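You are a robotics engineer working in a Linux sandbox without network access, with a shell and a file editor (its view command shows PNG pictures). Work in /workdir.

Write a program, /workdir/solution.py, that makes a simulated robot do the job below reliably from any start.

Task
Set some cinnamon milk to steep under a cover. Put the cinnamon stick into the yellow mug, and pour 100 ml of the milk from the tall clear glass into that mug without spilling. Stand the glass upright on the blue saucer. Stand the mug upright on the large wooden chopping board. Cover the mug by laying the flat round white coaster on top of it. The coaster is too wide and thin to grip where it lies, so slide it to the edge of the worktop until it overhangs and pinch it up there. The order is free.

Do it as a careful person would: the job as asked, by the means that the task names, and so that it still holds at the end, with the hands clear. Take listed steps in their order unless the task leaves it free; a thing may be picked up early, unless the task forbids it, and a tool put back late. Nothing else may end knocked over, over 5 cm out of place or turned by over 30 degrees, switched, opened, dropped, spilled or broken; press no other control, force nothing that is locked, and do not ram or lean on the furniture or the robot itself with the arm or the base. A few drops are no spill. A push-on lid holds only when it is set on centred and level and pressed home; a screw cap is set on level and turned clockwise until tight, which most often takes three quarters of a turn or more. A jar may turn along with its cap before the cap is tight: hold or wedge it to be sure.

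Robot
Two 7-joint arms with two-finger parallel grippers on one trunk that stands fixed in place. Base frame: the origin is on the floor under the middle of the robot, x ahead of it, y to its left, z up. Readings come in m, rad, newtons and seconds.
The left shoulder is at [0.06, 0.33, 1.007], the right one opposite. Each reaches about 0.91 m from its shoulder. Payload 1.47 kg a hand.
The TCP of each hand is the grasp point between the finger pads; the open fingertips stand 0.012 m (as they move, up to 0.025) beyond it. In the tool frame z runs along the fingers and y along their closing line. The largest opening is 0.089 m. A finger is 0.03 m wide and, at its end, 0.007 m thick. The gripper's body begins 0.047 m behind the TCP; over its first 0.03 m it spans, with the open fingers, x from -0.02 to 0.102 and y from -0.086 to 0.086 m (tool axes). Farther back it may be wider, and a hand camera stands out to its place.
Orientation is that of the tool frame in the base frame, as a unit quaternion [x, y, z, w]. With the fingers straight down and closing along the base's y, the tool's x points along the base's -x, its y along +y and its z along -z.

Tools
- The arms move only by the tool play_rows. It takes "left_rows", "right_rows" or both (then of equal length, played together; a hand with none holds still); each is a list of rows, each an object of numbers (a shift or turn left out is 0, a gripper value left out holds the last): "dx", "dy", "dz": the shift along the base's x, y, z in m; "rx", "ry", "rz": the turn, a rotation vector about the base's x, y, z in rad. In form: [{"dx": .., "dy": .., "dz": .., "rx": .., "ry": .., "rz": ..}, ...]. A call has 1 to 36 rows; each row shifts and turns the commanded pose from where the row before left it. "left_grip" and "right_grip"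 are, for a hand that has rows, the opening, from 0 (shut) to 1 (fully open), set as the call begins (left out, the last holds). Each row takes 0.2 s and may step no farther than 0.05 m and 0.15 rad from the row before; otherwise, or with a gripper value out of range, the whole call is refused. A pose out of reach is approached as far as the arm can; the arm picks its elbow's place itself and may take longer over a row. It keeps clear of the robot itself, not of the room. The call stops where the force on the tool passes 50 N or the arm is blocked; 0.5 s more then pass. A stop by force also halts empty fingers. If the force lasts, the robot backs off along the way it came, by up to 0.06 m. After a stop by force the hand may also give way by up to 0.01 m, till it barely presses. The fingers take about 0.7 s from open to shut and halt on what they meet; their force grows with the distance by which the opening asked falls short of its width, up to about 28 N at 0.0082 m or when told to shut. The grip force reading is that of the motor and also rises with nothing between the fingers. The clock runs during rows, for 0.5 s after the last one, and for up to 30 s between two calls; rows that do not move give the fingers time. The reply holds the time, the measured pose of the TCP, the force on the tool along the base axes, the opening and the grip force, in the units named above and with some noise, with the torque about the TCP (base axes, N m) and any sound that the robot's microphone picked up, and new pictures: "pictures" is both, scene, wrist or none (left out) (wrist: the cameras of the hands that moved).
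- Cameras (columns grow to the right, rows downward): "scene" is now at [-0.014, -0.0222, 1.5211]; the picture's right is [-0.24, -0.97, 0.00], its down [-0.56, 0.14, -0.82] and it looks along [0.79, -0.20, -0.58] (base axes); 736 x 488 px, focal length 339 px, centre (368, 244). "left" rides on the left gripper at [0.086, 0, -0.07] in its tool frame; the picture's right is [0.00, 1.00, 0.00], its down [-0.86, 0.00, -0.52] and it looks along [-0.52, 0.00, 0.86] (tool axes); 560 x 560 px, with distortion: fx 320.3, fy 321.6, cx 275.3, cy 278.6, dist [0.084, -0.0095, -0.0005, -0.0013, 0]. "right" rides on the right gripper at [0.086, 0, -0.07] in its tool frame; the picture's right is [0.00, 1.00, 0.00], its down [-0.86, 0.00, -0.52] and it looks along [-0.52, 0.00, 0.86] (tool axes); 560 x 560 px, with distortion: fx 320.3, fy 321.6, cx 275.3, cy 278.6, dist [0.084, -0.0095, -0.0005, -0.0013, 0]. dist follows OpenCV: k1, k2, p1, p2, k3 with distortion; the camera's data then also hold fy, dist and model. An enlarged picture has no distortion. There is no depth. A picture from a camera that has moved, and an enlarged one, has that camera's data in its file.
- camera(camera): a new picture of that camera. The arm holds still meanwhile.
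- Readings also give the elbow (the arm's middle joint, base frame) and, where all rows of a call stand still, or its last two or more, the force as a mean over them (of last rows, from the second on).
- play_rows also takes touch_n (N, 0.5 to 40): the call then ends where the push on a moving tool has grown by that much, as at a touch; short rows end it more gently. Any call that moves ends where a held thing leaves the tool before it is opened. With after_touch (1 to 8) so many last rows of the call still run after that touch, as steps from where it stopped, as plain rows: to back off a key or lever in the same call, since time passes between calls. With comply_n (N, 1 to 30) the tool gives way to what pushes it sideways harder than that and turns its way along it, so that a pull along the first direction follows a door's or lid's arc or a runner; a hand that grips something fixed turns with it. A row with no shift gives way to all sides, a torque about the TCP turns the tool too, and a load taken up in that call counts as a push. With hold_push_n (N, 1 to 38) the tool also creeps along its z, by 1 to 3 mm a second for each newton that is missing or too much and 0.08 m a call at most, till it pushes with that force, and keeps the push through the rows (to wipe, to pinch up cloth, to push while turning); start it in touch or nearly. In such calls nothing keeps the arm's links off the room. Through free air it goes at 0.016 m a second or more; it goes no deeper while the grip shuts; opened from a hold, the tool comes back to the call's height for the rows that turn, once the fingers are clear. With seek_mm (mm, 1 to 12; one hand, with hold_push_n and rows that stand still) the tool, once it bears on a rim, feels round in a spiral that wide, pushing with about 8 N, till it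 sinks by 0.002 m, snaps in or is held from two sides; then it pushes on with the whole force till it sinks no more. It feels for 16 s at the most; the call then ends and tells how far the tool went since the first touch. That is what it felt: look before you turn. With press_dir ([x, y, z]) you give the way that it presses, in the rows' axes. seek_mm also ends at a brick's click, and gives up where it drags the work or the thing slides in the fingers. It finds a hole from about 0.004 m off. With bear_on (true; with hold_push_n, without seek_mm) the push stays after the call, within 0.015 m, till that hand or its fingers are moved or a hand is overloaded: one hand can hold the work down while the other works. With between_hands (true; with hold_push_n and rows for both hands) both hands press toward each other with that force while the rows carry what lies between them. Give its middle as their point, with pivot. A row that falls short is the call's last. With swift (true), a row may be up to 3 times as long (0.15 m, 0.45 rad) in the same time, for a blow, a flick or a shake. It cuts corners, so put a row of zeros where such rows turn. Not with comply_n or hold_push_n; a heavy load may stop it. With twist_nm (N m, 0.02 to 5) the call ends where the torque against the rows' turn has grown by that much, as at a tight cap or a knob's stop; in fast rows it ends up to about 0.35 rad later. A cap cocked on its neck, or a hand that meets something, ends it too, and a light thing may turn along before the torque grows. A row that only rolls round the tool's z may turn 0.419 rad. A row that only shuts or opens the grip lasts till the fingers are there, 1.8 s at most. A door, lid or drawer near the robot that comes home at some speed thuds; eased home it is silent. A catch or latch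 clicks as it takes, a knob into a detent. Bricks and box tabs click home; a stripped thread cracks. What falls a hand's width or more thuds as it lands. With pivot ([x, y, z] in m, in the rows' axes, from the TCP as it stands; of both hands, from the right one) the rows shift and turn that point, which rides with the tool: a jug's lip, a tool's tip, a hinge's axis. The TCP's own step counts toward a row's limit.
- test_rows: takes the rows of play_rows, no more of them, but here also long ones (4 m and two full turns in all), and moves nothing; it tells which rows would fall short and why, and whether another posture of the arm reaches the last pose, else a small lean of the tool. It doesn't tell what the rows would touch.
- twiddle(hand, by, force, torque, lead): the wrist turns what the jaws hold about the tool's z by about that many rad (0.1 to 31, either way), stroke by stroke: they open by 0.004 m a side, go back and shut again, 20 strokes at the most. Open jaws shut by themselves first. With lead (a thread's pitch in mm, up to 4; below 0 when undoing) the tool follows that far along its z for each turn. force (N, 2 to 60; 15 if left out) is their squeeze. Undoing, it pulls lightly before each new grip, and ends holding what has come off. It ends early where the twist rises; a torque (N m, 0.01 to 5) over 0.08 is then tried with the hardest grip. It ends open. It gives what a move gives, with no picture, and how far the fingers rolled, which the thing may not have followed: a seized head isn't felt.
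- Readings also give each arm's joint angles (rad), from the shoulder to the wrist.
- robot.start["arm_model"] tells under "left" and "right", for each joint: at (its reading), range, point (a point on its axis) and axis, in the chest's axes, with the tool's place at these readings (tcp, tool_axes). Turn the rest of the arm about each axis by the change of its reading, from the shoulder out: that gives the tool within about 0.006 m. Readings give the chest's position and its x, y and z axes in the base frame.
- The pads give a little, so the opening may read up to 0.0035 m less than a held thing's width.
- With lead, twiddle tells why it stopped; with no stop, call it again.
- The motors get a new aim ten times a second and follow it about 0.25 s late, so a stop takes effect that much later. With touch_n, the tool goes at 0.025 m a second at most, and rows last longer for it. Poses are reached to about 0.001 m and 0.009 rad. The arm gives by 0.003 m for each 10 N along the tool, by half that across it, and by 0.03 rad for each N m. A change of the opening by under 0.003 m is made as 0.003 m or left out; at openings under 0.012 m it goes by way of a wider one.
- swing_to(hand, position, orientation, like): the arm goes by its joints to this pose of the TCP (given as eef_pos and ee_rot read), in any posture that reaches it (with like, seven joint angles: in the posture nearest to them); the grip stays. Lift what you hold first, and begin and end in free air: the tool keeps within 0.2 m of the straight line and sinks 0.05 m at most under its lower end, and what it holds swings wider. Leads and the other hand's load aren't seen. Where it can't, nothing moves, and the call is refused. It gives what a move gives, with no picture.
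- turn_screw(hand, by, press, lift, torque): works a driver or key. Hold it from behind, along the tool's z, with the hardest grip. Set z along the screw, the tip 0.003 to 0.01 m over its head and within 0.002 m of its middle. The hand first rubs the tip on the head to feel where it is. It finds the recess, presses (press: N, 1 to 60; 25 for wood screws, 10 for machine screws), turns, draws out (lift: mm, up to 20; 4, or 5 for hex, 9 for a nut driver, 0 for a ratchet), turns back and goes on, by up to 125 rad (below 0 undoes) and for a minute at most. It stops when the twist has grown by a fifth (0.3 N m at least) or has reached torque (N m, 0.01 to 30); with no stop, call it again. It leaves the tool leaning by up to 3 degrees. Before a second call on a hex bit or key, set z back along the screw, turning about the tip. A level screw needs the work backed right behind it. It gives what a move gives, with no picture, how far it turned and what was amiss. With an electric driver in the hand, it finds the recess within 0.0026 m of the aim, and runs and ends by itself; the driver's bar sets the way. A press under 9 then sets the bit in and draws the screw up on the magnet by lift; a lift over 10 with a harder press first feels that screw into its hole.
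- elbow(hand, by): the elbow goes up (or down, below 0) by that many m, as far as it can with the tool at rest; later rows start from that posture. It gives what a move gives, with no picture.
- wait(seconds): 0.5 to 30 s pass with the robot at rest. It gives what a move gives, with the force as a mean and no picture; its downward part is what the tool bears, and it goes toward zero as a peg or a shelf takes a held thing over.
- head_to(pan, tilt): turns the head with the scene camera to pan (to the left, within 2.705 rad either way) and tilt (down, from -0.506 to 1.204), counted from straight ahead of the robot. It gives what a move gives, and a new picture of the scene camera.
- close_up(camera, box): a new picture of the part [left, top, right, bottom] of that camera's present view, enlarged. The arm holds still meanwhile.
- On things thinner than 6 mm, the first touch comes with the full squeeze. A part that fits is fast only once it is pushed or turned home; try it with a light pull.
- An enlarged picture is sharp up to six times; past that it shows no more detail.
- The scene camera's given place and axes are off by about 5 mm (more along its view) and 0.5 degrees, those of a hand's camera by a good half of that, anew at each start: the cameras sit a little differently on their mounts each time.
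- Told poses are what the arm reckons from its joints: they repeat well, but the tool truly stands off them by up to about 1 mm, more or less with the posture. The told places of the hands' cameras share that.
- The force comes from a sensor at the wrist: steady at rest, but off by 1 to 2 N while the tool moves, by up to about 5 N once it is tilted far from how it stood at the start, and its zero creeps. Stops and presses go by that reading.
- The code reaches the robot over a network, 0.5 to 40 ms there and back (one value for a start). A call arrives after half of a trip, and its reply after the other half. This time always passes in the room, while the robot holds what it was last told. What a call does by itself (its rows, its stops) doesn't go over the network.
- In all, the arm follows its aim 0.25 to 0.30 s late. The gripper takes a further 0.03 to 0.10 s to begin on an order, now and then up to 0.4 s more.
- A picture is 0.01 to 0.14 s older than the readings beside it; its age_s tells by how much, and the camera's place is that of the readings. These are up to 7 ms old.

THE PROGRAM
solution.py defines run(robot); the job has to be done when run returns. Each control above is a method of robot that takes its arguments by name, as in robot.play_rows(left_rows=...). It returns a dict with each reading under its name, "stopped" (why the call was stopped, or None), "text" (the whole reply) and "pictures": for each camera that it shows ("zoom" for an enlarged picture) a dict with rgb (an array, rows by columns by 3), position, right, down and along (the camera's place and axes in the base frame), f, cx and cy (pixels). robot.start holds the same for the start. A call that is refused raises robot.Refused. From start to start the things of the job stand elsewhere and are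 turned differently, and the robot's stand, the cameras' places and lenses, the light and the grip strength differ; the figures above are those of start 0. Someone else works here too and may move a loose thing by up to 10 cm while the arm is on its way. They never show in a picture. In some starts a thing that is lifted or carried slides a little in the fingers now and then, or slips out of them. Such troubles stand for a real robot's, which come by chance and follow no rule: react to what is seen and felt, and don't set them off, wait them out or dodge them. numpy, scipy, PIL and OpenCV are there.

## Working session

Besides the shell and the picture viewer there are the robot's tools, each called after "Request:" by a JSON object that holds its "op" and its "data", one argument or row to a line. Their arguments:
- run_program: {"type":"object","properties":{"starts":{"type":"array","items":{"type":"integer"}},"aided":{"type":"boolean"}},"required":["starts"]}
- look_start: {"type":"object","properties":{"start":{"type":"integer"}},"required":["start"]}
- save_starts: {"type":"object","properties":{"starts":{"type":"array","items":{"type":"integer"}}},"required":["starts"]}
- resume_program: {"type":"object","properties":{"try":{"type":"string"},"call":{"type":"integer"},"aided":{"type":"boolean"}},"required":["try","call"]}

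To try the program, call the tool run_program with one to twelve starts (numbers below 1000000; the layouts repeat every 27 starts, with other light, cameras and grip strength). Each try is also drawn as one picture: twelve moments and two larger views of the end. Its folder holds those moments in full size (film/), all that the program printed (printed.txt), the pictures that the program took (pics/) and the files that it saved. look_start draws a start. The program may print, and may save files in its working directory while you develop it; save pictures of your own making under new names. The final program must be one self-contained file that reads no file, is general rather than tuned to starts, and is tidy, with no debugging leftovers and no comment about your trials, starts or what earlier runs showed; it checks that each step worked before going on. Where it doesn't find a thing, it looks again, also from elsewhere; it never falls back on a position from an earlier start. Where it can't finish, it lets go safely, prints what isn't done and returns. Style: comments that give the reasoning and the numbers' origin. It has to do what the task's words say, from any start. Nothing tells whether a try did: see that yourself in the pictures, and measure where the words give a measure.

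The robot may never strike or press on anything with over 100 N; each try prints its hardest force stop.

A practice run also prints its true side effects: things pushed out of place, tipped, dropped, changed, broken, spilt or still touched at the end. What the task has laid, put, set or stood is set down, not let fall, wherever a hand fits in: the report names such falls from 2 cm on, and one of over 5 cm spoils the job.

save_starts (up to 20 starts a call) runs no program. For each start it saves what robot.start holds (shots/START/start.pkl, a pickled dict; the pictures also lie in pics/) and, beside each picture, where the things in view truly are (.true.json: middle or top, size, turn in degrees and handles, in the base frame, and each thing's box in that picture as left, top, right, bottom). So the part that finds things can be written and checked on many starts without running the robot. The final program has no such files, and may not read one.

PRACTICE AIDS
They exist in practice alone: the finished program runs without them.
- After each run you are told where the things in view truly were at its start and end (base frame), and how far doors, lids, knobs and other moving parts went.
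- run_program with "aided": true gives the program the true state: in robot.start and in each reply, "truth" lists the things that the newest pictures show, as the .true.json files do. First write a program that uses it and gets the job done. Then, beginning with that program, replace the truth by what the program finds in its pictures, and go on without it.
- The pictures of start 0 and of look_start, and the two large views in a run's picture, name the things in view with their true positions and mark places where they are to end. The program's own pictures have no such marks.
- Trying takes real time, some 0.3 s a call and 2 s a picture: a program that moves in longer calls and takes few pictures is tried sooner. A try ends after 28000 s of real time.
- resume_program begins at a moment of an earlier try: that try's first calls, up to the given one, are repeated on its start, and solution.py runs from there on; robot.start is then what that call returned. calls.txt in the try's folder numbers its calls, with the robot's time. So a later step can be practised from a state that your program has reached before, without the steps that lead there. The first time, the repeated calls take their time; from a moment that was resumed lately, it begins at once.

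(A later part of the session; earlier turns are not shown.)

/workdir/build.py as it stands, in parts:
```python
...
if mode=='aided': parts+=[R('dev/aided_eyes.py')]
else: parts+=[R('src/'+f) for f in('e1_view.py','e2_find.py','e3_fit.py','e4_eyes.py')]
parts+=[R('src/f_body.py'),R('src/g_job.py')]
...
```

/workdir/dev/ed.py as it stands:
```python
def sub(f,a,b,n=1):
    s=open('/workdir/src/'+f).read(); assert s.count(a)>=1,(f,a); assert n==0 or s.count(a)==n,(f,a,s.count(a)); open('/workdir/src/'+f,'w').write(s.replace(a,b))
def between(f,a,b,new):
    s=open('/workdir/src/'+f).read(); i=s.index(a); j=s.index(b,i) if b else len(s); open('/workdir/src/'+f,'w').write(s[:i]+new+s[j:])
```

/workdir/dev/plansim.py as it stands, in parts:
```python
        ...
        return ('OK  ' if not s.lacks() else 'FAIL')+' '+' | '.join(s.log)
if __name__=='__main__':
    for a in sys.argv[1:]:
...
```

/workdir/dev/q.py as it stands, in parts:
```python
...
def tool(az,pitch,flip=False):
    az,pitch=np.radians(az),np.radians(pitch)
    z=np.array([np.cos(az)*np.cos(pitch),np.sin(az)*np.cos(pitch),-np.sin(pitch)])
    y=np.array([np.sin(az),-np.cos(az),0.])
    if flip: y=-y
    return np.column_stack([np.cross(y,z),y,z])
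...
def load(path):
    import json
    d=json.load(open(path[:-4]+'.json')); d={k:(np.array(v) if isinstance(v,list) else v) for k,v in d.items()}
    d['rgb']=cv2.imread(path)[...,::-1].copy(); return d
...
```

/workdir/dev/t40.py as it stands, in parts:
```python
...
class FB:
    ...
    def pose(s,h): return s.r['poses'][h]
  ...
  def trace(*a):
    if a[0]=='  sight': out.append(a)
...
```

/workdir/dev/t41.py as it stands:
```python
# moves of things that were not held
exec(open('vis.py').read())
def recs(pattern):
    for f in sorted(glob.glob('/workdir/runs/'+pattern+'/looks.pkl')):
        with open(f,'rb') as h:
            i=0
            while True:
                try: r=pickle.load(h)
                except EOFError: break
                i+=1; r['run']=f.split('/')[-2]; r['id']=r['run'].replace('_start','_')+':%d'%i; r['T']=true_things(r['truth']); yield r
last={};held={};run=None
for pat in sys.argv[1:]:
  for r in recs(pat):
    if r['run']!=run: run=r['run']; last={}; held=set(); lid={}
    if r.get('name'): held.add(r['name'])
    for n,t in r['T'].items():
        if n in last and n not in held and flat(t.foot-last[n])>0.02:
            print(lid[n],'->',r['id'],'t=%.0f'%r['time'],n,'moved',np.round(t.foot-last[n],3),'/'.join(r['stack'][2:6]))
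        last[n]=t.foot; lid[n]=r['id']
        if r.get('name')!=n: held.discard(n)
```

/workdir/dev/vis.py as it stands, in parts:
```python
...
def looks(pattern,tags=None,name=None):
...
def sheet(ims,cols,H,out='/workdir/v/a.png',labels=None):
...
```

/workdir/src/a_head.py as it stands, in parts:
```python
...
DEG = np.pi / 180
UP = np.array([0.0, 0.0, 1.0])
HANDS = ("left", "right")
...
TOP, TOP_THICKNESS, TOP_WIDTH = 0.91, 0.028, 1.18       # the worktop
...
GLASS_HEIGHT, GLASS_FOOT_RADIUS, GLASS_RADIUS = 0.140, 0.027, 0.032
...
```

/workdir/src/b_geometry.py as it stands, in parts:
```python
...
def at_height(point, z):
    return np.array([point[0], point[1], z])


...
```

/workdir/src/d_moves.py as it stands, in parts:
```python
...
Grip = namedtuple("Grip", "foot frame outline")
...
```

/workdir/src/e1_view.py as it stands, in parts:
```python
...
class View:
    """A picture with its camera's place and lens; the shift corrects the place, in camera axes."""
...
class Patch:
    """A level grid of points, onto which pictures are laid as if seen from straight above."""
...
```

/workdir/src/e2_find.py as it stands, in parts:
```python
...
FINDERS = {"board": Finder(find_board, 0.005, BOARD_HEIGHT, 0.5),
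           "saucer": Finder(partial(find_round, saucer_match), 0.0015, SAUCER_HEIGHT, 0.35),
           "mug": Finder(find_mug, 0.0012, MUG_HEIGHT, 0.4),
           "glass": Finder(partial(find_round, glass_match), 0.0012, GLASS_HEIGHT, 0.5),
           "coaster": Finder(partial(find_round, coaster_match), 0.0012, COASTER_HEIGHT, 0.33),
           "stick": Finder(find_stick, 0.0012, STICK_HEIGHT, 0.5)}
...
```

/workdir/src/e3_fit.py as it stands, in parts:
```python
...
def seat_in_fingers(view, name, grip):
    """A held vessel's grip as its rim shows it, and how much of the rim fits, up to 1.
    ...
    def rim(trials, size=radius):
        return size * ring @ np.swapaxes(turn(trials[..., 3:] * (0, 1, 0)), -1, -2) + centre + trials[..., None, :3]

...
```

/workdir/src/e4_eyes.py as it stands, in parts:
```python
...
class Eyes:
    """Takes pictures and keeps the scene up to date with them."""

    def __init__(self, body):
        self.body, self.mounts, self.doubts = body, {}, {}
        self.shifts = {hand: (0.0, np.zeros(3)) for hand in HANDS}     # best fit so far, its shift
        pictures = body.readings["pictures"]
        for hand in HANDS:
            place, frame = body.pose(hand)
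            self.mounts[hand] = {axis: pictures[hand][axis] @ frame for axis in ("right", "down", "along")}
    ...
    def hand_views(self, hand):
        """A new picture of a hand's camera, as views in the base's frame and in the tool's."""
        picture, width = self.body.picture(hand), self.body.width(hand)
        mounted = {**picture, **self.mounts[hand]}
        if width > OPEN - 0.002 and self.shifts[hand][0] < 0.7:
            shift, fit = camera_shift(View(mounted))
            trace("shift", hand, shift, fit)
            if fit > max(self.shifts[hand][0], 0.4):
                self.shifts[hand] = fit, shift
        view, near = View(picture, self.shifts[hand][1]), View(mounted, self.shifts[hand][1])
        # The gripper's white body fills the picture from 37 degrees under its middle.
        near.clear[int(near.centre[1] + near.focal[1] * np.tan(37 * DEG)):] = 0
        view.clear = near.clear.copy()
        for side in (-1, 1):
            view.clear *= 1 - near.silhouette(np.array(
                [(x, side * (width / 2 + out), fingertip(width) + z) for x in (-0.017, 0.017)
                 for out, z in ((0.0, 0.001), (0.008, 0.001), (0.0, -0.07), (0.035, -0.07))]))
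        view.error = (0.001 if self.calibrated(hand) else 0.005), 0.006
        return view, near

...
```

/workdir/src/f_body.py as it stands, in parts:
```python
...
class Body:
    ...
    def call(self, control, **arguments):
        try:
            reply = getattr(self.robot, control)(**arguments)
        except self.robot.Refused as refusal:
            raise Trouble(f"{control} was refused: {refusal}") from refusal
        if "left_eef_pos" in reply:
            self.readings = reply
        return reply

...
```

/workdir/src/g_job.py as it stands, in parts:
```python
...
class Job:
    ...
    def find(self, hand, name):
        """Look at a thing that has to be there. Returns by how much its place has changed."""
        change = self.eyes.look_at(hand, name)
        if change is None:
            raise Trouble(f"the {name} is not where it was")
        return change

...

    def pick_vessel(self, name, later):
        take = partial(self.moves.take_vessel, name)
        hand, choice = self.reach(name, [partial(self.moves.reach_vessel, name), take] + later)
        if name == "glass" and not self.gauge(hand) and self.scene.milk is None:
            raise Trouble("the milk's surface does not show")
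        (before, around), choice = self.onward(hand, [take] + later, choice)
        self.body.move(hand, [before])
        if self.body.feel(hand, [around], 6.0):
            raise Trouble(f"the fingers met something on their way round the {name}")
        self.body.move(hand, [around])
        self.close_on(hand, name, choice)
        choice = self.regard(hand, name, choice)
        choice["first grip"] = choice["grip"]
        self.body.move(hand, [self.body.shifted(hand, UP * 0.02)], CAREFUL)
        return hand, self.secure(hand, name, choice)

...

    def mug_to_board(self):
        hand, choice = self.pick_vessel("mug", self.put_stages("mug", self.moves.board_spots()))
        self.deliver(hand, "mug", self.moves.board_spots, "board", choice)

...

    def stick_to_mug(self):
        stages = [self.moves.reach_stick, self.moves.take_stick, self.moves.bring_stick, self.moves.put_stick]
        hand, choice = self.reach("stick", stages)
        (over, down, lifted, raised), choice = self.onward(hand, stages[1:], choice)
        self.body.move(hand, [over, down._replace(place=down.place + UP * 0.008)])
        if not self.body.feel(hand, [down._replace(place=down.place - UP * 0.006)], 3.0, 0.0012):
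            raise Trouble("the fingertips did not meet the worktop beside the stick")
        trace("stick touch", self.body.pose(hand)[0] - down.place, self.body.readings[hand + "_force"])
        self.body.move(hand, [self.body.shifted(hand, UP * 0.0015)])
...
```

View /workdir/v/a.png

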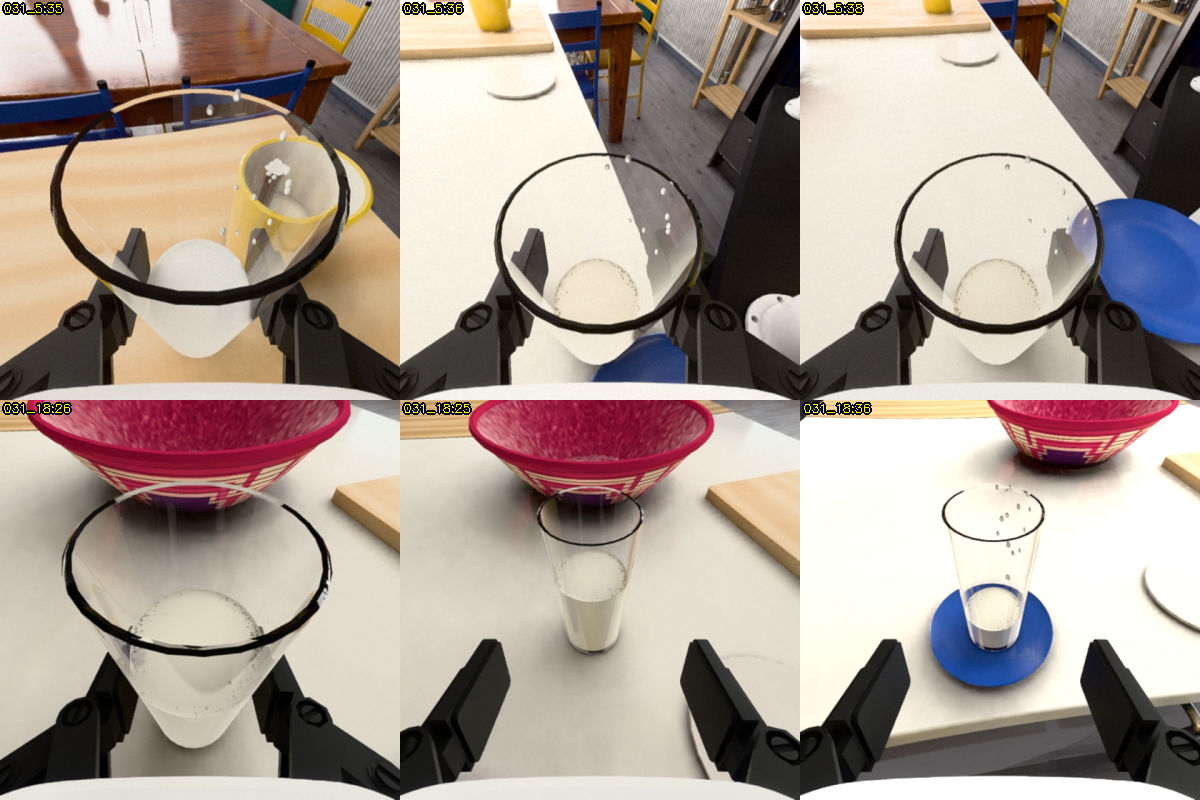

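```bash
cd /workdir; ls shots | tr '\n' ' '; ls runs | tr '\n' ' '; ls runs/*/looks.pkl | wc -l; cat dev/t43.py; cat src/e2_find.py
```

```text
0 1 10 11 12 13 14 15 16 17 18 19 2 20 21 22 23 24 25 26 27 28 29 3 4 5 6 7 8 9 003_start0 004_start0 005_start0 006_start0 007_start0 008_start0 009_start1 010_start1 010_start28 010_start55 010_start82 011_start82 012_start10 012_start11 012_start12 012_start13 012_start2 012_start3 012_start4 012_start5 012_start6 012_start7 012_start8 012_start9 013_start14 013_start15 013_start16 013_start17 013_start18 013_start19 013_start20 013_start21 013_start22 013_start23 013_start26 013_start9 014_start1 015_start1 016_start3 016_start7 017_start0 017_start1 017_start18 017_start23 017_start3 017_start5 017_start6 017_start9 018_start0 019_start5 020_start5 021_start0 021_start4 022_start0 023_start4 024_start4 025_start0 025_start1 025_start2 025_start4 026_start11 026_start16 026_start20 026_start25 026_start7 027_start10 027_start2 027_start3 027_start5 027_start6 027_start7 027_start8 027_start9 028_start8 029_start8 030_start8 031_start12 031_start18 031_start19 031_start5 031_start6 031_start9 36
# errors of logged sightings against the truth
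exec(open('t41.py').read().split('last={}')[0])
import re
rows=[]
for pat in sys.argv[1:]:
  for d in sorted(glob.glob('/workdir/runs/'+pat)):
    R={int(r['id'].split(':')[1]):(r['T'],r['cam'],r['stack'],r['id']) for r in recs(d.split('/')[-1])}
    cur=None; known={}
    for l in open(d+'/trace.txt'):
        if l.startswith('PIC'): cur=int(l.split()[1]); known.update(R[cur][0])
        m=re.match(r'  sight (\w+) (\S+) (\S+) \[\s*(\S+)\s+(\S+)',l)
        if m and cur and R[cur][1] in HANDS and 'moved' not in R[cur][2]:
            n=m[1]; 
            if n in known: rows.append((n,float(m[2]),float(m[3]),1000*flat(np.array([float(m[4]),float(m[5])])-known[n].foot[:2]),R[cur][3],R[cur][2][-3]))
pickle.dump(rows,open('t43.pkl','wb'))
for n in FINDERS:
    print(n)
    for lo in np.arange(0.3,1,0.1):
        S=[r for r in rows if r[0]==n and lo<=r[1]<lo+0.1 and r[2]<0.02]
        if S: e=np.array([r[3] for r in S]); print('  %.1f n=%d med %.0f'%(lo,len(e),np.median(e)),' worst:',' '.join('%s(%.0f/%.0f)'%(r[4],r[3],1000*r[2]) for r in sorted(S,key=lambda r:-r[3])[:4]))
# ---------------------------------------------------------------------------------------------
# Finding things that stand or lie on the worktop
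# ---------------------------------------------------------------------------------------------

def correlate(image, kernel):
    return cv2.filter2D(image.astype(np.float32), -1, kernel.astype(np.float32),
                        borderType=cv2.BORDER_CONSTANT)


def polar_grid(radius, cell):
    steps = np.arange(-int(radius / cell) - 4, int(radius / cell) + 5) * cell
    return np.hypot(steps[:, None], steps), np.arctan2(steps, steps[:, None])


def ring_match(slopes, covered, radius, cell, rising=False, arc=None):
    """For each cell, how well edges run round it at a radius: 1 is perfect, 0 is chance.

    With "rising" the channel has to grow outward there; otherwise any step or line counts.
    "arc" limits the match to the half that faces that direction.
    """
    distance, angle = polar_grid(radius, cell)
    weight = np.exp(-0.5 * ((distance - radius) / max(cell, 0.001)) ** 2)
    if arc is not None:
        weight *= np.cos(angle - arc) > 0
    weight /= weight.sum()
    a, b = slopes[..., 0], slopes[..., 1]
    if not rising:
        a, b, angle = a * a - b * b, 2 * a * b, 2 * angle
    match = correlate(a, weight * np.cos(angle)) + correlate(b, weight * np.sin(angle))
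    # A ring that is partly out of view is judged by the rest, if that is most of it.
    return match / np.maximum(correlate(covered, weight), 0.6)


def band_mean(image, covered, inner, outer, cell):
    """For each cell, the image's mean between two radii round it."""
    distance, _ = polar_grid(outer, cell)
    band = (distance >= inner) & (distance <= outer)
    band = band / band.sum()
    return correlate(image * covered, band) / np.maximum(correlate(covered, band), 0.4)


def saucer_match(view, patch, z):
    rgb, covered = patch.seen_in(view, z + SAUCER_HEIGHT - 0.001)
    rim = ring_match(edges(warmth(rgb), covered, 0.06), covered, SAUCER_RADIUS, patch.cell, rising=True)
    return rim * ramp(band_mean(warmth(rgb) < -0.35, covered, 0.04, 0.06, patch.cell), 0.15, 0.4)


def saucer_glimpse(view, patch, z):
    """For when the hand hides its rim: the disc that takes in all that is blue and nothing white."""
    rgb, covered = patch.seen_in(view, z + SAUCER_HEIGHT - 0.004)
    blue = covered & (warmth(rgb) < -0.3)
    # White that is seen through the glass may be the milk's gleam on its wall.
    plain = view.sample(view.clear, view.project(patch.points + UP * (z + SAUCER_HEIGHT - 0.004))) > 0.9
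    white = plain & is_light(rgb) & (warmth(rgb) > -0.1)
    disc = polar_grid(SAUCER_RADIUS, patch.cell)[0] < SAUCER_RADIUS
    return correlate(1.0 * blue - white, disc) / max(blue.sum(), 0.1 * disc.sum())


def yellow_ring(rgb, covered, radius, cell):
    """For each cell, how much more yellow it is just outside a radius than within."""
    return (band_mean(yellowness(rgb), covered, radius, radius + 0.004, cell)
            - band_mean(yellowness(rgb), covered, 0, radius - 0.005, cell))


def mug_match(view, patch, z):
    """The mug is white inside, so its rim is a yellow ring whichever way one looks at it."""
    rgb, covered = patch.seen_in(view, z + MUG_HEIGHT)
    inner = ring_match(edges(yellowness(rgb), covered, 0.03), covered, MUG_INNER, patch.cell, rising=True)
    return inner * ramp(yellow_ring(rgb, covered, MUG_INNER, patch.cell), 0.04, 0.16)


def coaster_match(view, patch, z):
    """White on white, the coaster shows only by the thin shade beyond the edge of its top."""
    rgb, covered = patch.seen_in(view, z + COASTER_HEIGHT)
    slopes = edges(-lightness(rgb), covered, 0.003)
    edge, within = (0.7 * ring_match(slopes, covered, radius, patch.cell)
                    + 0.3 * ring_match(slopes, covered, radius, patch.cell, rising=True)
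                    for radius in (COASTER_RADIUS, COASTER_RADIUS - 0.008))
    pale = (np.abs(warmth(rgb)) < 0.3) & is_light(rgb)
    return (edge - np.maximum(within, 0)) * ramp(band_mean(pale, covered, 0, 0.06, patch.cell), 0.45, 0.7)


def glass_match(view, patch, z):
    """The clear glass shows by the colourless ring of its rim and by the near half of its foot."""
    rgb, covered = patch.seen_in(view, z + GLASS_HEIGHT)
    rim = ring_match(edges(lightness(rgb), covered, 0.004), covered, GLASS_BORE[1], patch.cell)
    rim *= ramp(yellow_ring(rgb, covered, GLASS_BORE[1], patch.cell), 0.35, 0.15)
    rgb, covered = patch.seen_in(view, z + 0.001)
    foot = ring_match(edges(lightness(rgb), covered, 0.004), covered, GLASS_BORE[0], patch.cell,
                      arc=bearing(view.position - patch.middle) - patch.yaw)
    return 0.7 * rim + 0.3 * foot


def peak(match, patch):
    """The place and value of a map's highest point, between the cells."""
    row, column = np.unravel_index(np.argmax(match), match.shape)
    around = np.s_[max(row - 2, 0):row + 3, max(column - 2, 0):column + 3]
    weight = np.maximum(match[around] - 0.8 * match[row, column], 0) + 1e-9
    return np.average(patch.points[around], axis=(0, 1), weights=weight), float(match[row, column])


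# Each finder returns the best candidate as (place, yaw, score). "handicap" is taken off the score
# in each cell: much where the thing cannot be, a little away from where it was last seen.

def find_round(match, view, patch, z, handicap, _):
    place, score = peak(match(view, patch, z) - handicap, patch)
    return place, 0.0, score


def find_mug(view, patch, z, handicap, known_yaw):
    """The handle is where its line shows yellow outside the body, or else hidden by the body."""
    place, score = peak(mug_match(view, patch, z) - handicap, patch)
    foot, yaws = at_height(place, z), np.arange(-180, 180, 2) * DEG
    yellow = blurred(np.minimum(view.rgb[..., 0], view.rgb[..., 1]) - view.rgb[..., 2], 0.7)
    full = np.median(view.sample(yellow, view.project(foot + circle(MUG_INNER + 0.002, MUG_HEIGHT, 40))))
    body = view.silhouette(foot + np.vstack([circle(MUG_RADIUS + 0.002, MUG_HEIGHT, 20),
                                             circle(MUG_RADIUS - 0.002, 0.0, 20)]))
    pixels = view.project(foot + np.array([[heading(yaw) * reach + UP * height
                                            for reach, height in HANDLE_LINE] for yaw in yaws]))
    votes = (ramp(view.sample(yellow, pixels), 0.55 * full, 0.95 * full + 1) - 0.4) * view.shows(pixels)
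    votes = (votes * (1 - view.sample(body, pixels))).sum(1)
    if known_yaw is not None:
        votes += 0.3 * np.exp(5 * (np.cos(yaws - known_yaw) - 1))
    votes = sum(np.roll(votes, step) for step in range(-3, 4))
    return place, float(yaws[np.argmax(votes)]), score


def find_stick(view, patch, z, handicap, _):
    """A brown streak of the right size on light ground, darker than the board's grain."""
    rgb, covered = patch.seen_in(view, z + STICK_HEIGHT * 0.6)
    count, labels, boxes, _ = cv2.connectedComponentsWithStats((is_brown(rgb) & covered).astype(np.uint8))
    light, level, best = is_light(rgb), lightness(rgb), (patch.middle, 0.0, 0.0)
    for label in range(1, count):
        if 0.4 < boxes[label, cv2.CC_STAT_AREA] * patch.cell ** 2 / (STICK_LENGTH * STICK_WIDTH) < 2.2:
            blob = labels == label
            points = patch.points[blob]
            axes = np.linalg.svd(points - points.mean(0), full_matrices=False)[2]
            low, high = (points @ axes.T).min(0), (points @ axes.T).max(0)
            fringe = (cv2.dilate(blob.astype(np.uint8), np.ones((13, 13))) > 0) & ~blob
            score = (ramp(abs(high[0] - low[0] - STICK_LENGTH), 0.018, 0.006) * ramp(high[1] - low[1], 0.03, 0.02)
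                     * ramp(level[fringe].mean() - level[blob].mean(), 0.2, 0.4)
                     * light[fringe].mean() - handicap[blob].mean())
            if score > best[2]:
                best = (low + high) / 2 @ axes, bearing(axes[0]), float(score)
    return best


def find_board(view, patch, z, handicap, known_yaw):
    """The rectangle that takes in all the light wood and none of the white top, even if part is hidden."""
    rgb, covered = patch.seen_in(view, z + BOARD_HEIGHT * 0.7)
    warm = warmth(rgb)
    light = covered & is_light(rgb) & (warm > -0.15)
    if light.sum() < 50:
        return patch.middle, 0.0, 0.0
    # The least warm of the light cells tell the worktop's tint under this light and camera.
    excess = warm - min(np.percentile(warm[light], 20), 0.18)
    kinds = (2 * ramp(excess, 0.05, 0.12) - 1) * light * (excess < 0.5)
    distance, angle = polar_grid(np.hypot(*BOARD_SIZE) / 2, patch.cell)
    # Three tenths of the board have to be in view for a full score.
    enough = max(np.maximum(kinds, 0).sum(), 0.3 * np.prod(BOARD_SIZE) / patch.cell ** 2)

    def best_at(yaw):
        spans = distance * np.abs([np.cos(angle + patch.yaw - yaw), np.sin(angle + patch.yaw - yaw)])
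        inside = np.prod([ramp(size / 2 - span, -patch.cell / 2, patch.cell / 2)
                          for size, span in zip(BOARD_SIZE, spans)], axis=0)
        place, score = peak(correlate(kinds, inside) / enough - handicap, patch)
        turned = 0.0 if known_yaw is None else abs(np.sin(yaw - known_yaw))
        return place, yaw, score - 0.3 * turned

    best = max(map(best_at, (known_yaw or 0.0) + np.arange(-90, 90, 10) * DEG), key=lambda found: found[2])
    return max(map(best_at, best[1] + np.arange(-6, 7) * DEG), key=lambda found: found[2])


# For each thing: its finder, the cell to work in, its height, and the least score that is believed,
# halfway between its own and that of other things. A change of less than "slack" is not believed.
Finder = namedtuple("Finder", "find cell height least slack", defaults=(0.0,))
FINDERS = {"board": Finder(find_board, 0.005, BOARD_HEIGHT, 0.5),
           "saucer": Finder(partial(find_round, saucer_match), 0.0015, SAUCER_HEIGHT, 0.35),
           "mug": Finder(find_mug, 0.0012, MUG_HEIGHT, 0.4),
           "glass": Finder(partial(find_round, glass_match), 0.0012, GLASS_HEIGHT, 0.5),
           "coaster": Finder(partial(find_round, coaster_match), 0.0012, COASTER_HEIGHT, 0.33),
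           "stick": Finder(find_stick, 0.0012, STICK_HEIGHT, 0.5)}

# Finders for looking past a held thing. The mug hides the board's corners; the glass bends the
# mug's outline by up to 0.013, and hides all but a sliver of the saucer.
PAST_HELD = {("mug", "board"): FINDERS["board"]._replace(slack=0.04),
             ("glass", "mug"): FINDERS["mug"]._replace(slack=0.016),
             ("glass", "saucer"): Finder(partial(find_round, saucer_glimpse), 0.002, SAUCER_HEIGHT, 0.5, 0.02)}


def corners_in(view, board):
    """How many of the board's corners are in view; it takes three to place it."""
    corners = np.array([(x, y, 0) for x in (-0.5, 0.5) for y in (-0.5, 0.5)]) * (*BOARD_SIZE, 0)
    return view.shows(view.project(board.foot + corners @ turn(UP * board.yaw).T)).sum()


def stick_shows_in(view, mug):
    """Whether a square centimetre of brown is seen through the mug's mouth."""
    patch = Patch(mug, 0.0, (MUG_INNER, MUG_INNER), 0.001)
    rgb, covered = patch.seen_in(view, mug[2] + MUG_HEIGHT)
    within = flat(patch.points - mug) < MUG_INNER - 0.003
    return (is_brown(rgb) & covered & within).sum() * patch.cell ** 2 > 0.0001


def worktop_middle(views, patch):
    """The place along the edge round which the most of the white top shows over the dark cupboards."""
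    votes = 0
    for view in views:
        rgb, covered = patch.seen_in(view, TOP - TOP_THICKNESS)
        before, _, behind = (part.mean(0) for part in np.array_split(lightness(rgb), 3))
        votes += np.where(behind - before > 0.6, 1, -1) * covered.all(0)
    sums = np.convolve(votes, np.ones(int(TOP_WIDTH / patch.cell)), "same")
    return float(patch.points[0, sums == sums.max()].mean(0) @ heading(patch.yaw + np.pi / 2))


def front_edge(view, z, patch, facings):
    """The longest straight line with light behind it and dark before it: (facing, distance, length)."""
    rgb, covered = patch.seen_in(view, z)
    slopes = edges(lightness(rgb), covered, 0.15)
    strong = (slopes ** 2).sum(-1) > 0.1
    slopes, points = slopes[strong] @ turn(UP * patch.yaw)[:2, :2].T, patch.points[strong]
    best = (0.0, 0.0, 0.0)
    for facing in facings:
        votes = np.maximum(slopes @ heading(facing)[:2], 0) ** 6
        distances = points @ heading(facing)
        sums, bins = np.histogram(distances, np.arange(0.2, 0.9, patch.cell), weights=votes)
        sums = np.convolve(sums, (0.25, 0.5, 0.25), "same")
        near = np.abs(distances - bins[np.argmax(sums)] - patch.cell / 2) < 2.5 * patch.cell
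        if sums.max() * patch.cell > best[2]:
            best = facing, float(np.average(distances[near], weights=votes[near])), sums.max() * patch.cell
    return best
```

```bash
cd /workdir/dev; cat > t52.py <<'EOF'
# told camera place (A) against told TCP x start mount (B): which predicts the true place of mug / glass better?
exec(open('vis.py').read())
def start_mounts(s):
    st=pickle.load(open('/workdir/shots/%d/start.pkl'%s,'rb')); out={}
    for h in HANDS:
        p=np.array(st[h+'_eef_pos']); f=Rotation.from_quat(st[h+'_ee_rot']).as_matrix(); pic=st['pictures'][h]
        out[h]={a:np.array(pic[a])@f for a in('right','down','along')}; out[h]['position']=(np.array(pic['position'])-p)@f
    return out
if __name__=='__main__':
  rows=[]
  for pat in sys.argv[1:]:
    for r in looks(pat):
        s=int(r['run'].split('start')[1])
        if s>29 or r['cam'] not in HANDS or 'shifts' not in r: continue
        if not('reach' in r['stack'] and 'find' in r['stack']): continue
        name='mug' if 'mug_to_board' in r['stack'] else 'glass' if 'pick_vessel' in r['stack'] else 'stick' if 'stick_to_mug' in r['stack'] else 'coaster'
        if name not in r['T']: continue
        h=r['cam']; M=start_mounts(s)[h]; place,frame=r['poses'][h]; p=r['pic']; sh=r['shifts'][h][1]
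        B={**p,**{a:frame@M[a] for a in('right','down','along')},'position':place+frame@M['position']}
        t=r['T'][name]; out=[]
        for pic in (p,B):
            v=View(pic,sh); F=FINDERS[name]; patch=Patch(t.foot,0.3,(0.1,0.1),F.cell)
            pl,_,sc=F.find(v,patch,TOP,np.zeros(patch.points.shape[:2]),None); out.append(at_height(pl-t.foot,0))
        fw=at_height(frame[:,2]+frame[:,0]*0.01,0); fw=at_height(t.foot-place,0); fw/=np.linalg.norm(fw); lat=np.cross(UP,fw)
        d=(p['position']-B['position'])
        print(r['id'],h,name,'d fw %.1f lat %.1f z %.1f'%(1000*d@fw,1000*d@lat,1000*d[2]),' A fw %.1f lat %.1f   B fw %.1f lat %.1f'%tuple(1000*o@w for o in out for w in(fw,lat)))
        if name in('mug','glass'): rows.append([1000*d@fw,1000*d@lat]+[1000*o@w for o in out for w in(fw,lat)])
  rows=np.array(rows); print(rows.mean(0),rows.std(0))
EOF
python t52.py '02[5-9]*' '03*'
```

```text
025_0:20 right mug d fw 0.1 lat 2.4 z -0.9  A fw -2.4 lat 2.6   B fw -1.8 lat -0.1
025_0:29 right glass d fw 0.3 lat 2.1 z -0.9  A fw -1.2 lat 2.8   B fw 0.1 lat 0.8
025_0:44 right stick d fw -1.0 lat 2.1 z -0.5  A fw -0.8 lat 2.7   B fw 0.2 lat 0.4
025_0:48 right coaster d fw -2.6 lat 0.1 z -0.2  A fw -3.0 lat -0.2   B fw -0.9 lat -0.4
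025_0:51 right coaster d fw -1.1 lat -0.4 z -1.0  A fw 0.2 lat -1.1   B fw 2.2 lat -2.3
025_1:13 right mug d fw 1.1 lat -1.1 z 1.1  A fw -1.0 lat -0.6   B fw -3.0 lat -0.0
025_1:22 left glass d fw -0.1 lat 0.3 z 0.2  A fw 0.0 lat -1.4   B fw -0.3 lat -2.2
025_1:35 right stick d fw 2.2 lat -0.4 z 0.7  A fw 2.4 lat 0.5   B fw 0.1 lat 0.3
025_1:39 left coaster d fw -0.2 lat 0.1 z 0.0  A fw 0.1 lat -0.4   B fw 0.4 lat 0.5
025_1:42 right coaster d fw 1.2 lat 1.1 z -0.3  A fw 1.9 lat -1.0   B fw 1.6 lat -2.3
025_2:12 left mug d fw -0.3 lat -0.4 z 0.2  A fw -0.5 lat -0.3   B fw -1.5 lat 0.2
025_2:19 left glass d fw 0.0 lat 0.2 z 0.3  A fw 2.8 lat 1.4   B fw 1.6 lat 1.1
025_2:34 left coaster d fw -0.0 lat 0.0 z 0.5  A fw 0.9 lat 0.7   B fw 1.0 lat -0.2
025_4:12 left mug d fw 0.3 lat -0.0 z -0.1  A fw -0.3 lat 0.8   B fw -1.1 lat 0.7
025_4:19 left glass d fw 0.0 lat 0.0 z 0.2  A fw 0.9 lat 0.3   B fw 0.8 lat -0.1
025_4:32 left glass d fw 0.2 lat 0.1 z -0.0  A fw 5.4 lat 0.6   B fw 5.1 lat 0.5
025_4:49 left stick d fw 0.1 lat -0.3 z -0.0  A fw 0.1 lat -0.2   B fw 0.0 lat -0.2
025_4:61 left stick d fw 0.5 lat -0.3 z 0.1  A fw 1.0 lat -0.3   B fw 0.1 lat 0.0
025_4:65 left coaster d fw -0.0 lat 0.4 z 0.0  A fw -1.1 lat 0.1   B fw -0.1 lat -0.3
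025_4:78 right coaster d fw 0.6 lat -0.4 z 1.1  A fw 2.8 lat -1.8   B fw 1.2 lat -0.8
026_11:12 left glass d fw -0.6 lat -0.0 z -0.2  A fw -3.7 lat -0.2   B fw -2.9 lat 0.6
026_16:12 left glass d fw -0.7 lat 0.7 z -0.4  A fw -3.4 lat 1.6   B fw -2.6 lat 0.7
026_20:12 left glass d fw 0.4 lat -0.2 z 0.3  A fw -1.7 lat -1.2   B fw -2.0 lat -1.0
026_25:12 left glass d fw 0.1 lat -0.3 z -0.1  A fw -4.6 lat -1.8   B fw -4.9 lat -0.1
026_7:13 left glass d fw 0.2 lat -0.4 z 0.2  A fw -1.6 lat 1.4   B fw -2.0 lat 1.5
027_10:14 left mug d fw -0.2 lat 0.4 z -0.0  A fw -4.2 lat 0.4   B fw -3.1 lat 0.1
027_10:31 left mug d fw -0.3 lat 0.3 z 0.2  A fw -3.7 lat 0.4   B fw -3.0 lat -0.1
027_10:38 left stick d fw 0.3 lat 0.1 z 0.4  A fw -0.3 lat 0.4   B fw -0.2 lat -0.1
027_10:42 right mug d fw -0.5 lat 2.3 z -0.5  A fw 92.6 lat -57.5   B fw 95.7 lat -60.7
027_10:49 left glass d fw -0.3 lat 0.4 z -0.1  A fw -5.2 lat 0.7   B fw -4.3 lat 0.1
027_10:70 left glass d fw -0.2 lat 0.4 z 0.1  A fw 13.0 lat -0.1   B fw 12.9 lat -0.1
027_10:88 left glass d fw -0.2 lat -0.1 z 0.0  A fw 4.5 lat -0.9   B fw 5.2 lat -1.0
027_10:104 left coaster d fw -0.1 lat -0.5 z -0.1  A fw 0.4 lat -0.4   B fw -0.4 lat 0.5
027_10:107 left coaster d fw -0.1 lat 0.1 z 0.2  A fw 0.2 lat -0.0   B fw 0.2 lat -0.9
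027_2:12 left mug d fw -0.1 lat -0.3 z 0.2  A fw -0.4 lat -0.3   B fw -1.5 lat 0.4
027_2:19 left stick d fw -0.0 lat -0.0 z 0.4  A fw 1.2 lat 0.0   B fw 0.5 lat -0.2
027_2:31 left stick d fw 0.1 lat 0.4 z -0.0  A fw 1.2 lat -0.1   B fw 0.6 lat -0.4
027_2:35 left glass d fw 0.1 lat 0.1 z -0.0  A fw 2.9 lat 0.2   B fw 1.6 lat 0.6
027_2:51 left glass d fw -0.2 lat 0.1 z 0.3  A fw 7.1 lat 1.2   B fw 6.5 lat 1.0
027_2:60 left coaster d fw 0.2 lat 0.1 z 0.1  A fw -1.5 lat 0.6   B fw -0.6 lat 1.3
027_2:63 right coaster d fw 0.1 lat -0.6 z 0.8  A fw 3.8 lat -3.3   B fw 1.2 lat -2.0
027_3:12 left mug d fw 0.1 lat 0.7 z 0.3  A fw -0.8 lat -0.8   B fw -1.1 lat -0.8
027_3:19 right stick d fw 1.6 lat -1.0 z 0.3  A fw 1.4 lat -1.5   B fw -0.0 lat -0.5
027_3:23 left glass d fw 0.2 lat 0.5 z -0.4  A fw -2.5 lat 0.1   B fw -2.4 lat 0.2
027_3:41 left coaster d fw -0.0 lat -0.5 z -0.5  A fw -0.6 lat 0.8   B fw -0.4 lat 0.7
027_3:44 right coaster d fw 1.6 lat 0.7 z -0.1  A fw 3.8 lat -1.3   B fw 2.7 lat -1.4
027_5:14 left mug d fw 0.3 lat -0.7 z 0.1  A fw 1.5 lat 0.3   B fw 0.4 lat 1.0
027_5:23 left stick d fw 0.3 lat -0.5 z -0.4  A fw 0.5 lat -0.0   B fw 0.5 lat 0.3
027_5:27 left coaster d fw -0.1 lat 0.8 z -0.2  A fw -0.0 lat -0.8   B fw 0.4 lat -0.9
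027_6:13 right mug d fw 0.8 lat -2.7 z -0.4  A fw -2.1 lat -1.6   B fw -2.2 lat 0.8
027_6:30 right mug d fw 1.0 lat -2.0 z -0.1  A fw -0.8 lat -1.7   B fw -2.0 lat -0.1
027_6:70 left glass d fw 0.2 lat -0.4 z -0.2  A fw -4.4 lat 1.3   B fw -4.2 lat 1.6
027_7:13 left mug d fw 0.2 lat 0.0 z 0.3  A fw -1.2 lat -0.1   B fw -2.2 lat -0.4
027_7:20 left stick d fw 0.3 lat -0.4 z -0.1  A fw 0.8 lat -0.2   B fw -0.0 lat -0.0
027_7:24 left glass d fw 0.4 lat -0.4 z 0.2  A fw -2.7 lat -0.3   B fw -3.9 lat 0.2
027_7:38 left glass d fw 0.4 lat -0.1 z 0.1  A fw 8.5 lat 0.8   B fw 7.2 lat 1.2
027_7:52 left coaster d fw -0.3 lat -0.0 z -0.1  A fw -0.9 lat -1.0   B fw 0.1 lat -0.7
027_7:55 right coaster d fw 1.4 lat 0.7 z 0.9  A fw 6.6 lat -1.2   B fw 4.2 lat -1.7
027_8:12 left mug d fw -0.1 lat -0.1 z 0.1  A fw -3.2 lat -0.4   B fw -3.3 lat -0.3
027_8:24 left mug d fw 0.0 lat -0.2 z 0.2  A fw -3.0 lat -0.0   B fw -3.2 lat -0.1
027_8:31 left stick d fw 0.3 lat 0.4 z 0.2  A fw 0.6 lat 0.4   B fw 0.6 lat -0.0
027_8:35 left glass d fw -0.0 lat 0.1 z 0.0  A fw 0.8 lat 0.1   B fw 0.8 lat -0.0
027_8:57 left glass d fw 0.2 lat -0.2 z 0.4  A fw -1.4 lat 0.5   B fw -1.9 lat 0.4
027_8:73 left coaster d fw -0.2 lat 0.3 z 0.0  A fw -0.7 lat -0.3   B fw -0.5 lat -0.0
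027_8:76 right coaster d fw -0.3 lat -0.7 z 1.2  A fw 3.2 lat -2.6   B fw 2.3 lat -1.3
027_9:12 left mug d fw -0.0 lat -0.8 z 0.3  A fw -0.2 lat 1.5   B fw -0.6 lat 1.8
027_9:19 left stick d fw -0.3 lat -0.1 z -0.1  A fw 0.7 lat 0.2   B fw 0.8 lat 0.0
027_9:23 right mug d fw -0.1 lat -3.4 z -0.0  A fw 27.2 lat 5.1   B fw 27.8 lat 7.9
027_9:32 left glass d fw 0.1 lat -0.7 z 0.2  A fw 1.3 lat 0.2   B fw 1.2 lat 1.1
031_12:16 left mug d fw -0.1 lat 0.4 z 0.0  A fw -2.6 lat -1.2   B fw -1.8 lat -2.0
031_12:25 left stick d fw -0.4 lat 0.5 z -0.2  A fw 0.5 lat 0.5   B fw 0.6 lat -0.4
031_12:29 left glass d fw -0.3 lat 0.5 z -0.5  A fw -3.6 lat 0.0   B fw -2.3 lat -0.7
031_12:52 left glass d fw -0.8 lat 0.5 z -0.4  A fw 16.1 lat 5.3   B fw 17.3 lat 4.0
031_12:66 left coaster d fw -0.7 lat 0.3 z -0.0  A fw -0.8 lat 0.1   B fw 0.1 lat -0.9
031_12:69 left coaster d fw -0.2 lat 0.6 z 0.1  A fw 0.9 lat 1.3   B fw 0.3 lat -0.1
031_18:13 right mug d fw -0.3 lat -3.2 z -0.6  A fw -2.0 lat -2.4   B fw -1.4 lat 0.6
031_18:20 right stick d fw -1.7 lat -2.9 z -0.1  A fw -2.1 lat -2.5   B fw -0.5 lat 0.1
031_18:24 right glass d fw -0.3 lat -3.0 z -0.5  A fw -3.7 lat -3.0   B fw -2.6 lat -0.3
031_18:38 right coaster d fw -2.8 lat -1.0 z -0.1  A fw -4.5 lat -0.9   B fw -1.8 lat -0.1
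031_18:41 right coaster d fw 0.0 lat -1.7 z 1.3  A fw 4.3 lat -4.1   B fw 2.3 lat -2.0
031_19:13 left mug d fw 0.0 lat -0.3 z -0.2  A fw -0.2 lat 0.7   B fw 0.1 lat 0.9
031_19:30 left glass d fw 0.4 lat 0.5 z 0.2  A fw -2.1 lat -0.1   B fw -2.8 lat -0.5
031_19:44 left stick d fw -0.1 lat -0.1 z -0.1  A fw -0.2 lat -0.1   B fw 0.2 lat -0.1
031_19:48 left coaster d fw 0.1 lat -0.2 z 0.1  A fw -0.9 lat -0.4   B fw -0.5 lat -0.6
031_19:51 right mug d fw -1.0 lat -1.8 z 1.2  A fw 15.7 lat -0.3   B fw 15.7 lat 1.1
031_19:60 right coaster d fw 0.7 lat 0.5 z 0.4  A fw 4.7 lat -2.3   B fw 3.6 lat -1.8
031_5:13 left mug d fw -0.5 lat -0.2 z -0.3  A fw -2.9 lat -5.0   B fw -2.6 lat -4.4
031_5:14 left mug d fw -0.1 lat -0.6 z -0.1  A fw 1.1 lat -0.6   B fw 0.5 lat 0.2
031_5:23 left stick d fw -0.1 lat -0.4 z -0.0  A fw 0.1 lat -0.1   B fw -0.1 lat 0.5
031_5:27 left glass d fw 0.2 lat -0.5 z 0.2  A fw 1.0 lat 0.8   B fw -0.2 lat 0.9
031_5:61 left glass d fw 0.0 lat -0.3 z -0.0  A fw 3.8 lat -1.9   B fw 3.8 lat -1.5
031_5:71 left coaster d fw 0.4 lat 0.7 z -0.2  A fw -0.8 lat 0.3   B fw -0.7 lat -0.6
031_5:74 left coaster d fw 0.5 lat -0.1 z -0.0  A fw 3.8 lat 0.6   B fw 3.4 lat 1.5
031_6:20 right mug d fw 0.7 lat -2.7 z -0.1  A fw -1.5 lat -1.5   B fw -1.8 lat 1.2
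031_9:16 left mug d fw 0.3 lat -0.3 z -0.1  A fw -1.6 lat 0.2   B fw -1.4 lat 0.4
031_9:23 left stick d fw -0.3 lat -0.4 z 0.2  A fw 0.0 lat -0.1   B fw -0.0 lat 0.1
031_9:27 left glass d fw 0.2 lat -0.3 z 0.1  A fw 0.6 lat 0.7   B fw 0.7 lat 0.8
031_9:41 left glass d fw 0.1 lat -0.4 z 0.1  A fw 5.8 lat 0.4   B fw 5.9 lat 0.4
031_9:55 left coaster d fw 0.2 lat 0.6 z 0.0  A fw -1.6 lat 0.2   B fw -1.8 lat 0.5
031_9:58 right coaster d fw -0.6 lat -1.8 z 1.4  A fw 3.2 lat -4.9   B fw 3.1 lat -2.7
[ 0.0263 -0.2759  2.4796 -0.9617  2.4152 -0.7578] [ 0.3951  1.1444 13.5753  7.8647 13.9795  8.305 ]
```

```bash
cd /workdir/dev; cat > e51.py <<'EOF'
from ed import *
f='e4_eyes.py'
sub(f,'''        mounted = {**picture, **self.mounts[hand]}
''','''        mounted = {**picture, **self.mounts[hand]}
        # The camera's told place strays from the tool's by 0.003, and it is the tool that has to
        # meet the things, so the camera is placed by its mount on the tool.
        place, frame = self.body.pose(hand)
        picture = {**picture, **{key: frame @ vector for key, vector in self.mounts[hand].items()}}
        picture["position"] += place
''')
EOF
PYTHONPATH=. python e51.py; cat > t53.py <<'EOF'
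# pours: dose error against the seat that was measured
exec(open('t52.py').read().split("if __name__")[0])
import re
for pat in sys.argv[1:]:
  for d in sorted(glob.glob('/workdir/runs/'+pat)):
    if not os.path.exists(d+'/looks.pkl'): continue
    s=int(d.split('start')[1]); R={int(r['id'].split(':')[1]):r for r in looks(d.split('/')[-1],tags=['seat'])}
    L_=open(d+'/trace.txt').read().split('\n'); cur=0; seats=[]; pend=None; before=None
    for l in L_:
        if l.startswith('PIC'): cur=int(l.split()[1])
        if l.startswith('grip glass'): seats=[]; gw=l.split()[2]
        if l.startswith('  seat glass'): seats.append(cur)
        m=re.match(r'tilt (\S+) (\S+) keep (\S+) slant (\S+)',l)
        if m: pend=[float(x) for x in m.groups()]+[list(seats)]
        m=re.match(r'gauge (\S+) (\S+)',l)
        if m and float(m[2])>0.48:
            if pend:
                want,got,keep,slant,ss=pend; pend=None; out=[]
                for i in (ss[1],ss[-2],ss[-1],seats[len(ss)]):
                    r=R[i]; h=r['cam']; near=View({**r['pic'],**start_mounts(s)[h]},r['shifts'][h][1]); near.clear[int(near.centre[1] + near.focal[1] * np.tan(37 * DEG)):] = 0
                    g=Grip(*r['grip']); st,sh=seat_in_fingers(near,'glass',g); rim=st.foot+st.frame[:,2]*GLASS_HEIGHT
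                    out.append('y%+.1f'%(1000*rim[1]))
                print(d.split('/')[-1],h,'w',gw,'slant %3.0f keep %.0f tilt %.1f (%+.1f)  left %.1f  over %+.1f '%(slant,keep,want,got-want,float(m[1]),keep-float(m[1])),' '.join(out),'fwd %.1f'%(1000*(g.foot@g.frame)[0]), 'from %.0f'%before)
            before=float(m[1])
EOF
python t53.py '02*' '03*'
```

```text
025_start0 right w 0.0584 slant -45 keep 56 tilt 77.4 (+0.1)  left 61.7  over -5.5  y-0.5 y-0.5 y-0.4 y-0.4 fwd 7.5 from 156
025_start1 left w 0.0597 slant  28 keep 67 tilt 76.0 (-0.0)  left 72.4  over -5.7  y+0.1 y+0.1 y+0.1 y+0.1 fwd 4.6 from 167
025_start2 left w 0.0576 slant -28 keep 34 tilt 80.7 (+0.2)  left 24.2  over +9.5  y-0.4 y-0.2 y-0.2 y-0.6 fwd 3.0 from 134
025_start4 left w 0.0571 slant -28 keep 49 tilt 78.4 (+0.0)  left 60.5  over -11.2  y+0.3 y+0.3 y-0.2 y-0.3 fwd 2.5 from 149
025_start4 left w 0.0575 slant -28 keep 49 tilt 78.4 (-0.4)  left 54.2  over -5.0  y+0.6 y+0.6 y+0.4 y+0.3 fwd 4.5 from 61
026_start11 left w 0.0577 slant -45 keep 41 tilt 79.6 (+0.0)  left 43.7  over -2.8  y+0.4 y-0.1 y-0.1 y-0.1 fwd 8.9 from 141
026_start16 left w 0.0581 slant -45 keep 80 tilt 74.2 (+0.2)  left 88.1  over -7.8  y-1.0 y-1.2 y-1.1 y-1.3 fwd 9.5 from 180
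026_start20 left w 0.0592 slant -45 keep 50 tilt 78.3 (+0.3)  left 47.8  over +2.2  y+0.3 y+0.3 y+0.3 y+0.3 fwd 6.9 from 150
026_start25 left w 0.0584 slant -58 keep 31 tilt 81.1 (+0.0)  left 29.0  over +1.5  y+0.8 y+0.8 y+1.0 y+1.0 fwd 9.0 from 131
027_start10 left w 0.0577 slant -45 keep 69 tilt 76.5 (-0.3)  left 83.9  over -14.5  y+0.3 y+0.3 y-0.6 y-0.1 fwd 9.3 from 168
027_start10 left w 0.0596 slant  45 keep 69 tilt 76.5 (-0.2)  left 67.2  over +2.3  y-0.3 y-0.3 y-0.2 y-0.2 fwd 6.9 from 84
027_start2 left w 0.0576 slant -28 keep 33 tilt 80.9 (-0.1)  left 33.3  over +0.1  y-0.6 y-0.1 y-0.0 y-0.1 fwd 4.1 from 133
027_start3 left w 0.0591 slant -28 keep 42 tilt 79.8 (+0.0)  left 44.6  over -3.1  y+0.5 y-0.2 y-0.1 y-0.2 fwd 7.6 from 142
027_start7 left w 0.0593 slant -28 keep 55 tilt 78.1 (+0.2)  left 63.0  over -8.0  y+0.8 y+0.0 y+0.0 y-0.3 fwd 9.1 from 155
027_start7 left w 0.058 slant -28 keep 55 tilt 78.1 (+0.1)  left 49.0  over +6.1  y+0.2 y+0.8 y+0.9 y+0.9 fwd 6.2 from 64
027_start8 left w 0.0592 slant -28 keep 52 tilt 78.5 (-0.2)  left 50.7  over +0.9  y+0.1 y+0.1 y+0.1 y+0.1 fwd 6.4 from 149
027_start9 left w 0.0567 slant -28 keep 56 tilt 78.1 (-0.1)  left 61.3  over -5.5  y-0.4 y-0.4 y-0.5 y-0.6 fwd 2.9 from 156
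031_start12 left w 0.0567 slant -45 keep 55 tilt 78.2 (+0.2)  left 45.4  over +9.2  y+0.2 y+0.2 y+0.2 y+0.2 fwd 11.8 from 154
031_start18 right w 0.0564 slant -28 keep 73 tilt 76.1 (-0.2)  left 63.4  over +9.4  y+0.8 y+0.8 y+0.7 y+0.7 fwd 9.6 from 173
031_start19 left w 0.0592 slant  28 keep 59 tilt 77.7 (+0.1)  left 56.5  over +2.1  y-0.2 y-0.2 y-0.2 y-0.2 fwd 5.7 from 159
031_start5 left w 0.0569 slant -45 keep 85 tilt 74.8 (+0.2)  left 81.0  over +3.7  y+0.2 y+0.2 y+0.2 y+0.2 fwd 3.8 from 185
031_start9 left w 0.0567 slant -28 keep 56 tilt 78.1 (-0.0)  left 71.8  over -16.1  y-0.5 y-0.5 y-0.6 y-0.9 fwd 2.9 from 156
031_start9 left w 0.0588 slant -28 keep 56 tilt 78.1 (-0.3)  left 54.0  over +1.8  y-0.3 y-0.4 y-0.4 y-0.4 fwd 6.2 from 71
```

```bash
cd /workdir/dev; cat > t54.py <<'EOF'
# collect upright held-glass pictures with the volume that the standing gauge gave
exec(open('t52.py').read().split("if __name__")[0])
import re
out=[]
for d in sorted(glob.glob('/workdir/runs/0[2-9]*')):
    if not os.path.exists(d+'/looks.pkl'): continue
    s=int(d.split('start')[1])
    if s>29: continue
    R={int(r['id'].split(':')[1]):r for r in looks(d.split('/')[-1],tags=['seat'],name='glass')}
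    cur=0; vol=None; wait=[]; poured=False
    for l in open(d+'/trace.txt'):
        if l.startswith('PIC'): cur=int(l.split()[1])
        if l.startswith('tilt'): poured=True
        if l.startswith('  seat glass') and cur in R and 'shifts' in R[cur]:
            r=R[cur]; h=r['cam']; r['mounted']={**r['pic'],**start_mounts(s)[h]}; r['pic']=None; r['mounted']['rgb']=cv2.imencode('.png',r['mounted']['rgb'])[1]
            r['knee']='pour' in r['stack']; r['vol']=None if poured else vol; r['after']=poured
            if poured: wait.append(r)
            out.append(r)
        m=re.match(r'gauge (\S+) (\S+)',l)
        if m and float(m[2])>0.48:
            vol=float(m[1]); poured=False
            for r in wait: r['vol']=vol
            wait=[]
for r in out: r['T']={k:tuple(v) for k,v in r['T'].items()}
pickle.dump(out,open('held.pkl','wb')); print(len(out))
EOF
python t54.py; cat > t55.py <<'EOF'
exec(open('vis.py').read())
H=[r for r in pickle.load(open('held.pkl','rb')) if not r['knee']]
seen=set(); ims=[]; lab=[]
for r in H:
    k=(r['run'],r['vol'])
    if k in seen or not r['after']: continue
    seen.add(k); im=cv2.imdecode(r['mounted']['rgb'],1)[300:520,165:385]; ims.append(im); lab.append('%s %.0f'%(r['id'],r['vol'] or 0))
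sheet(ims,6,260,labels=lab)
EOF
python t55.py
```

```text
248
```

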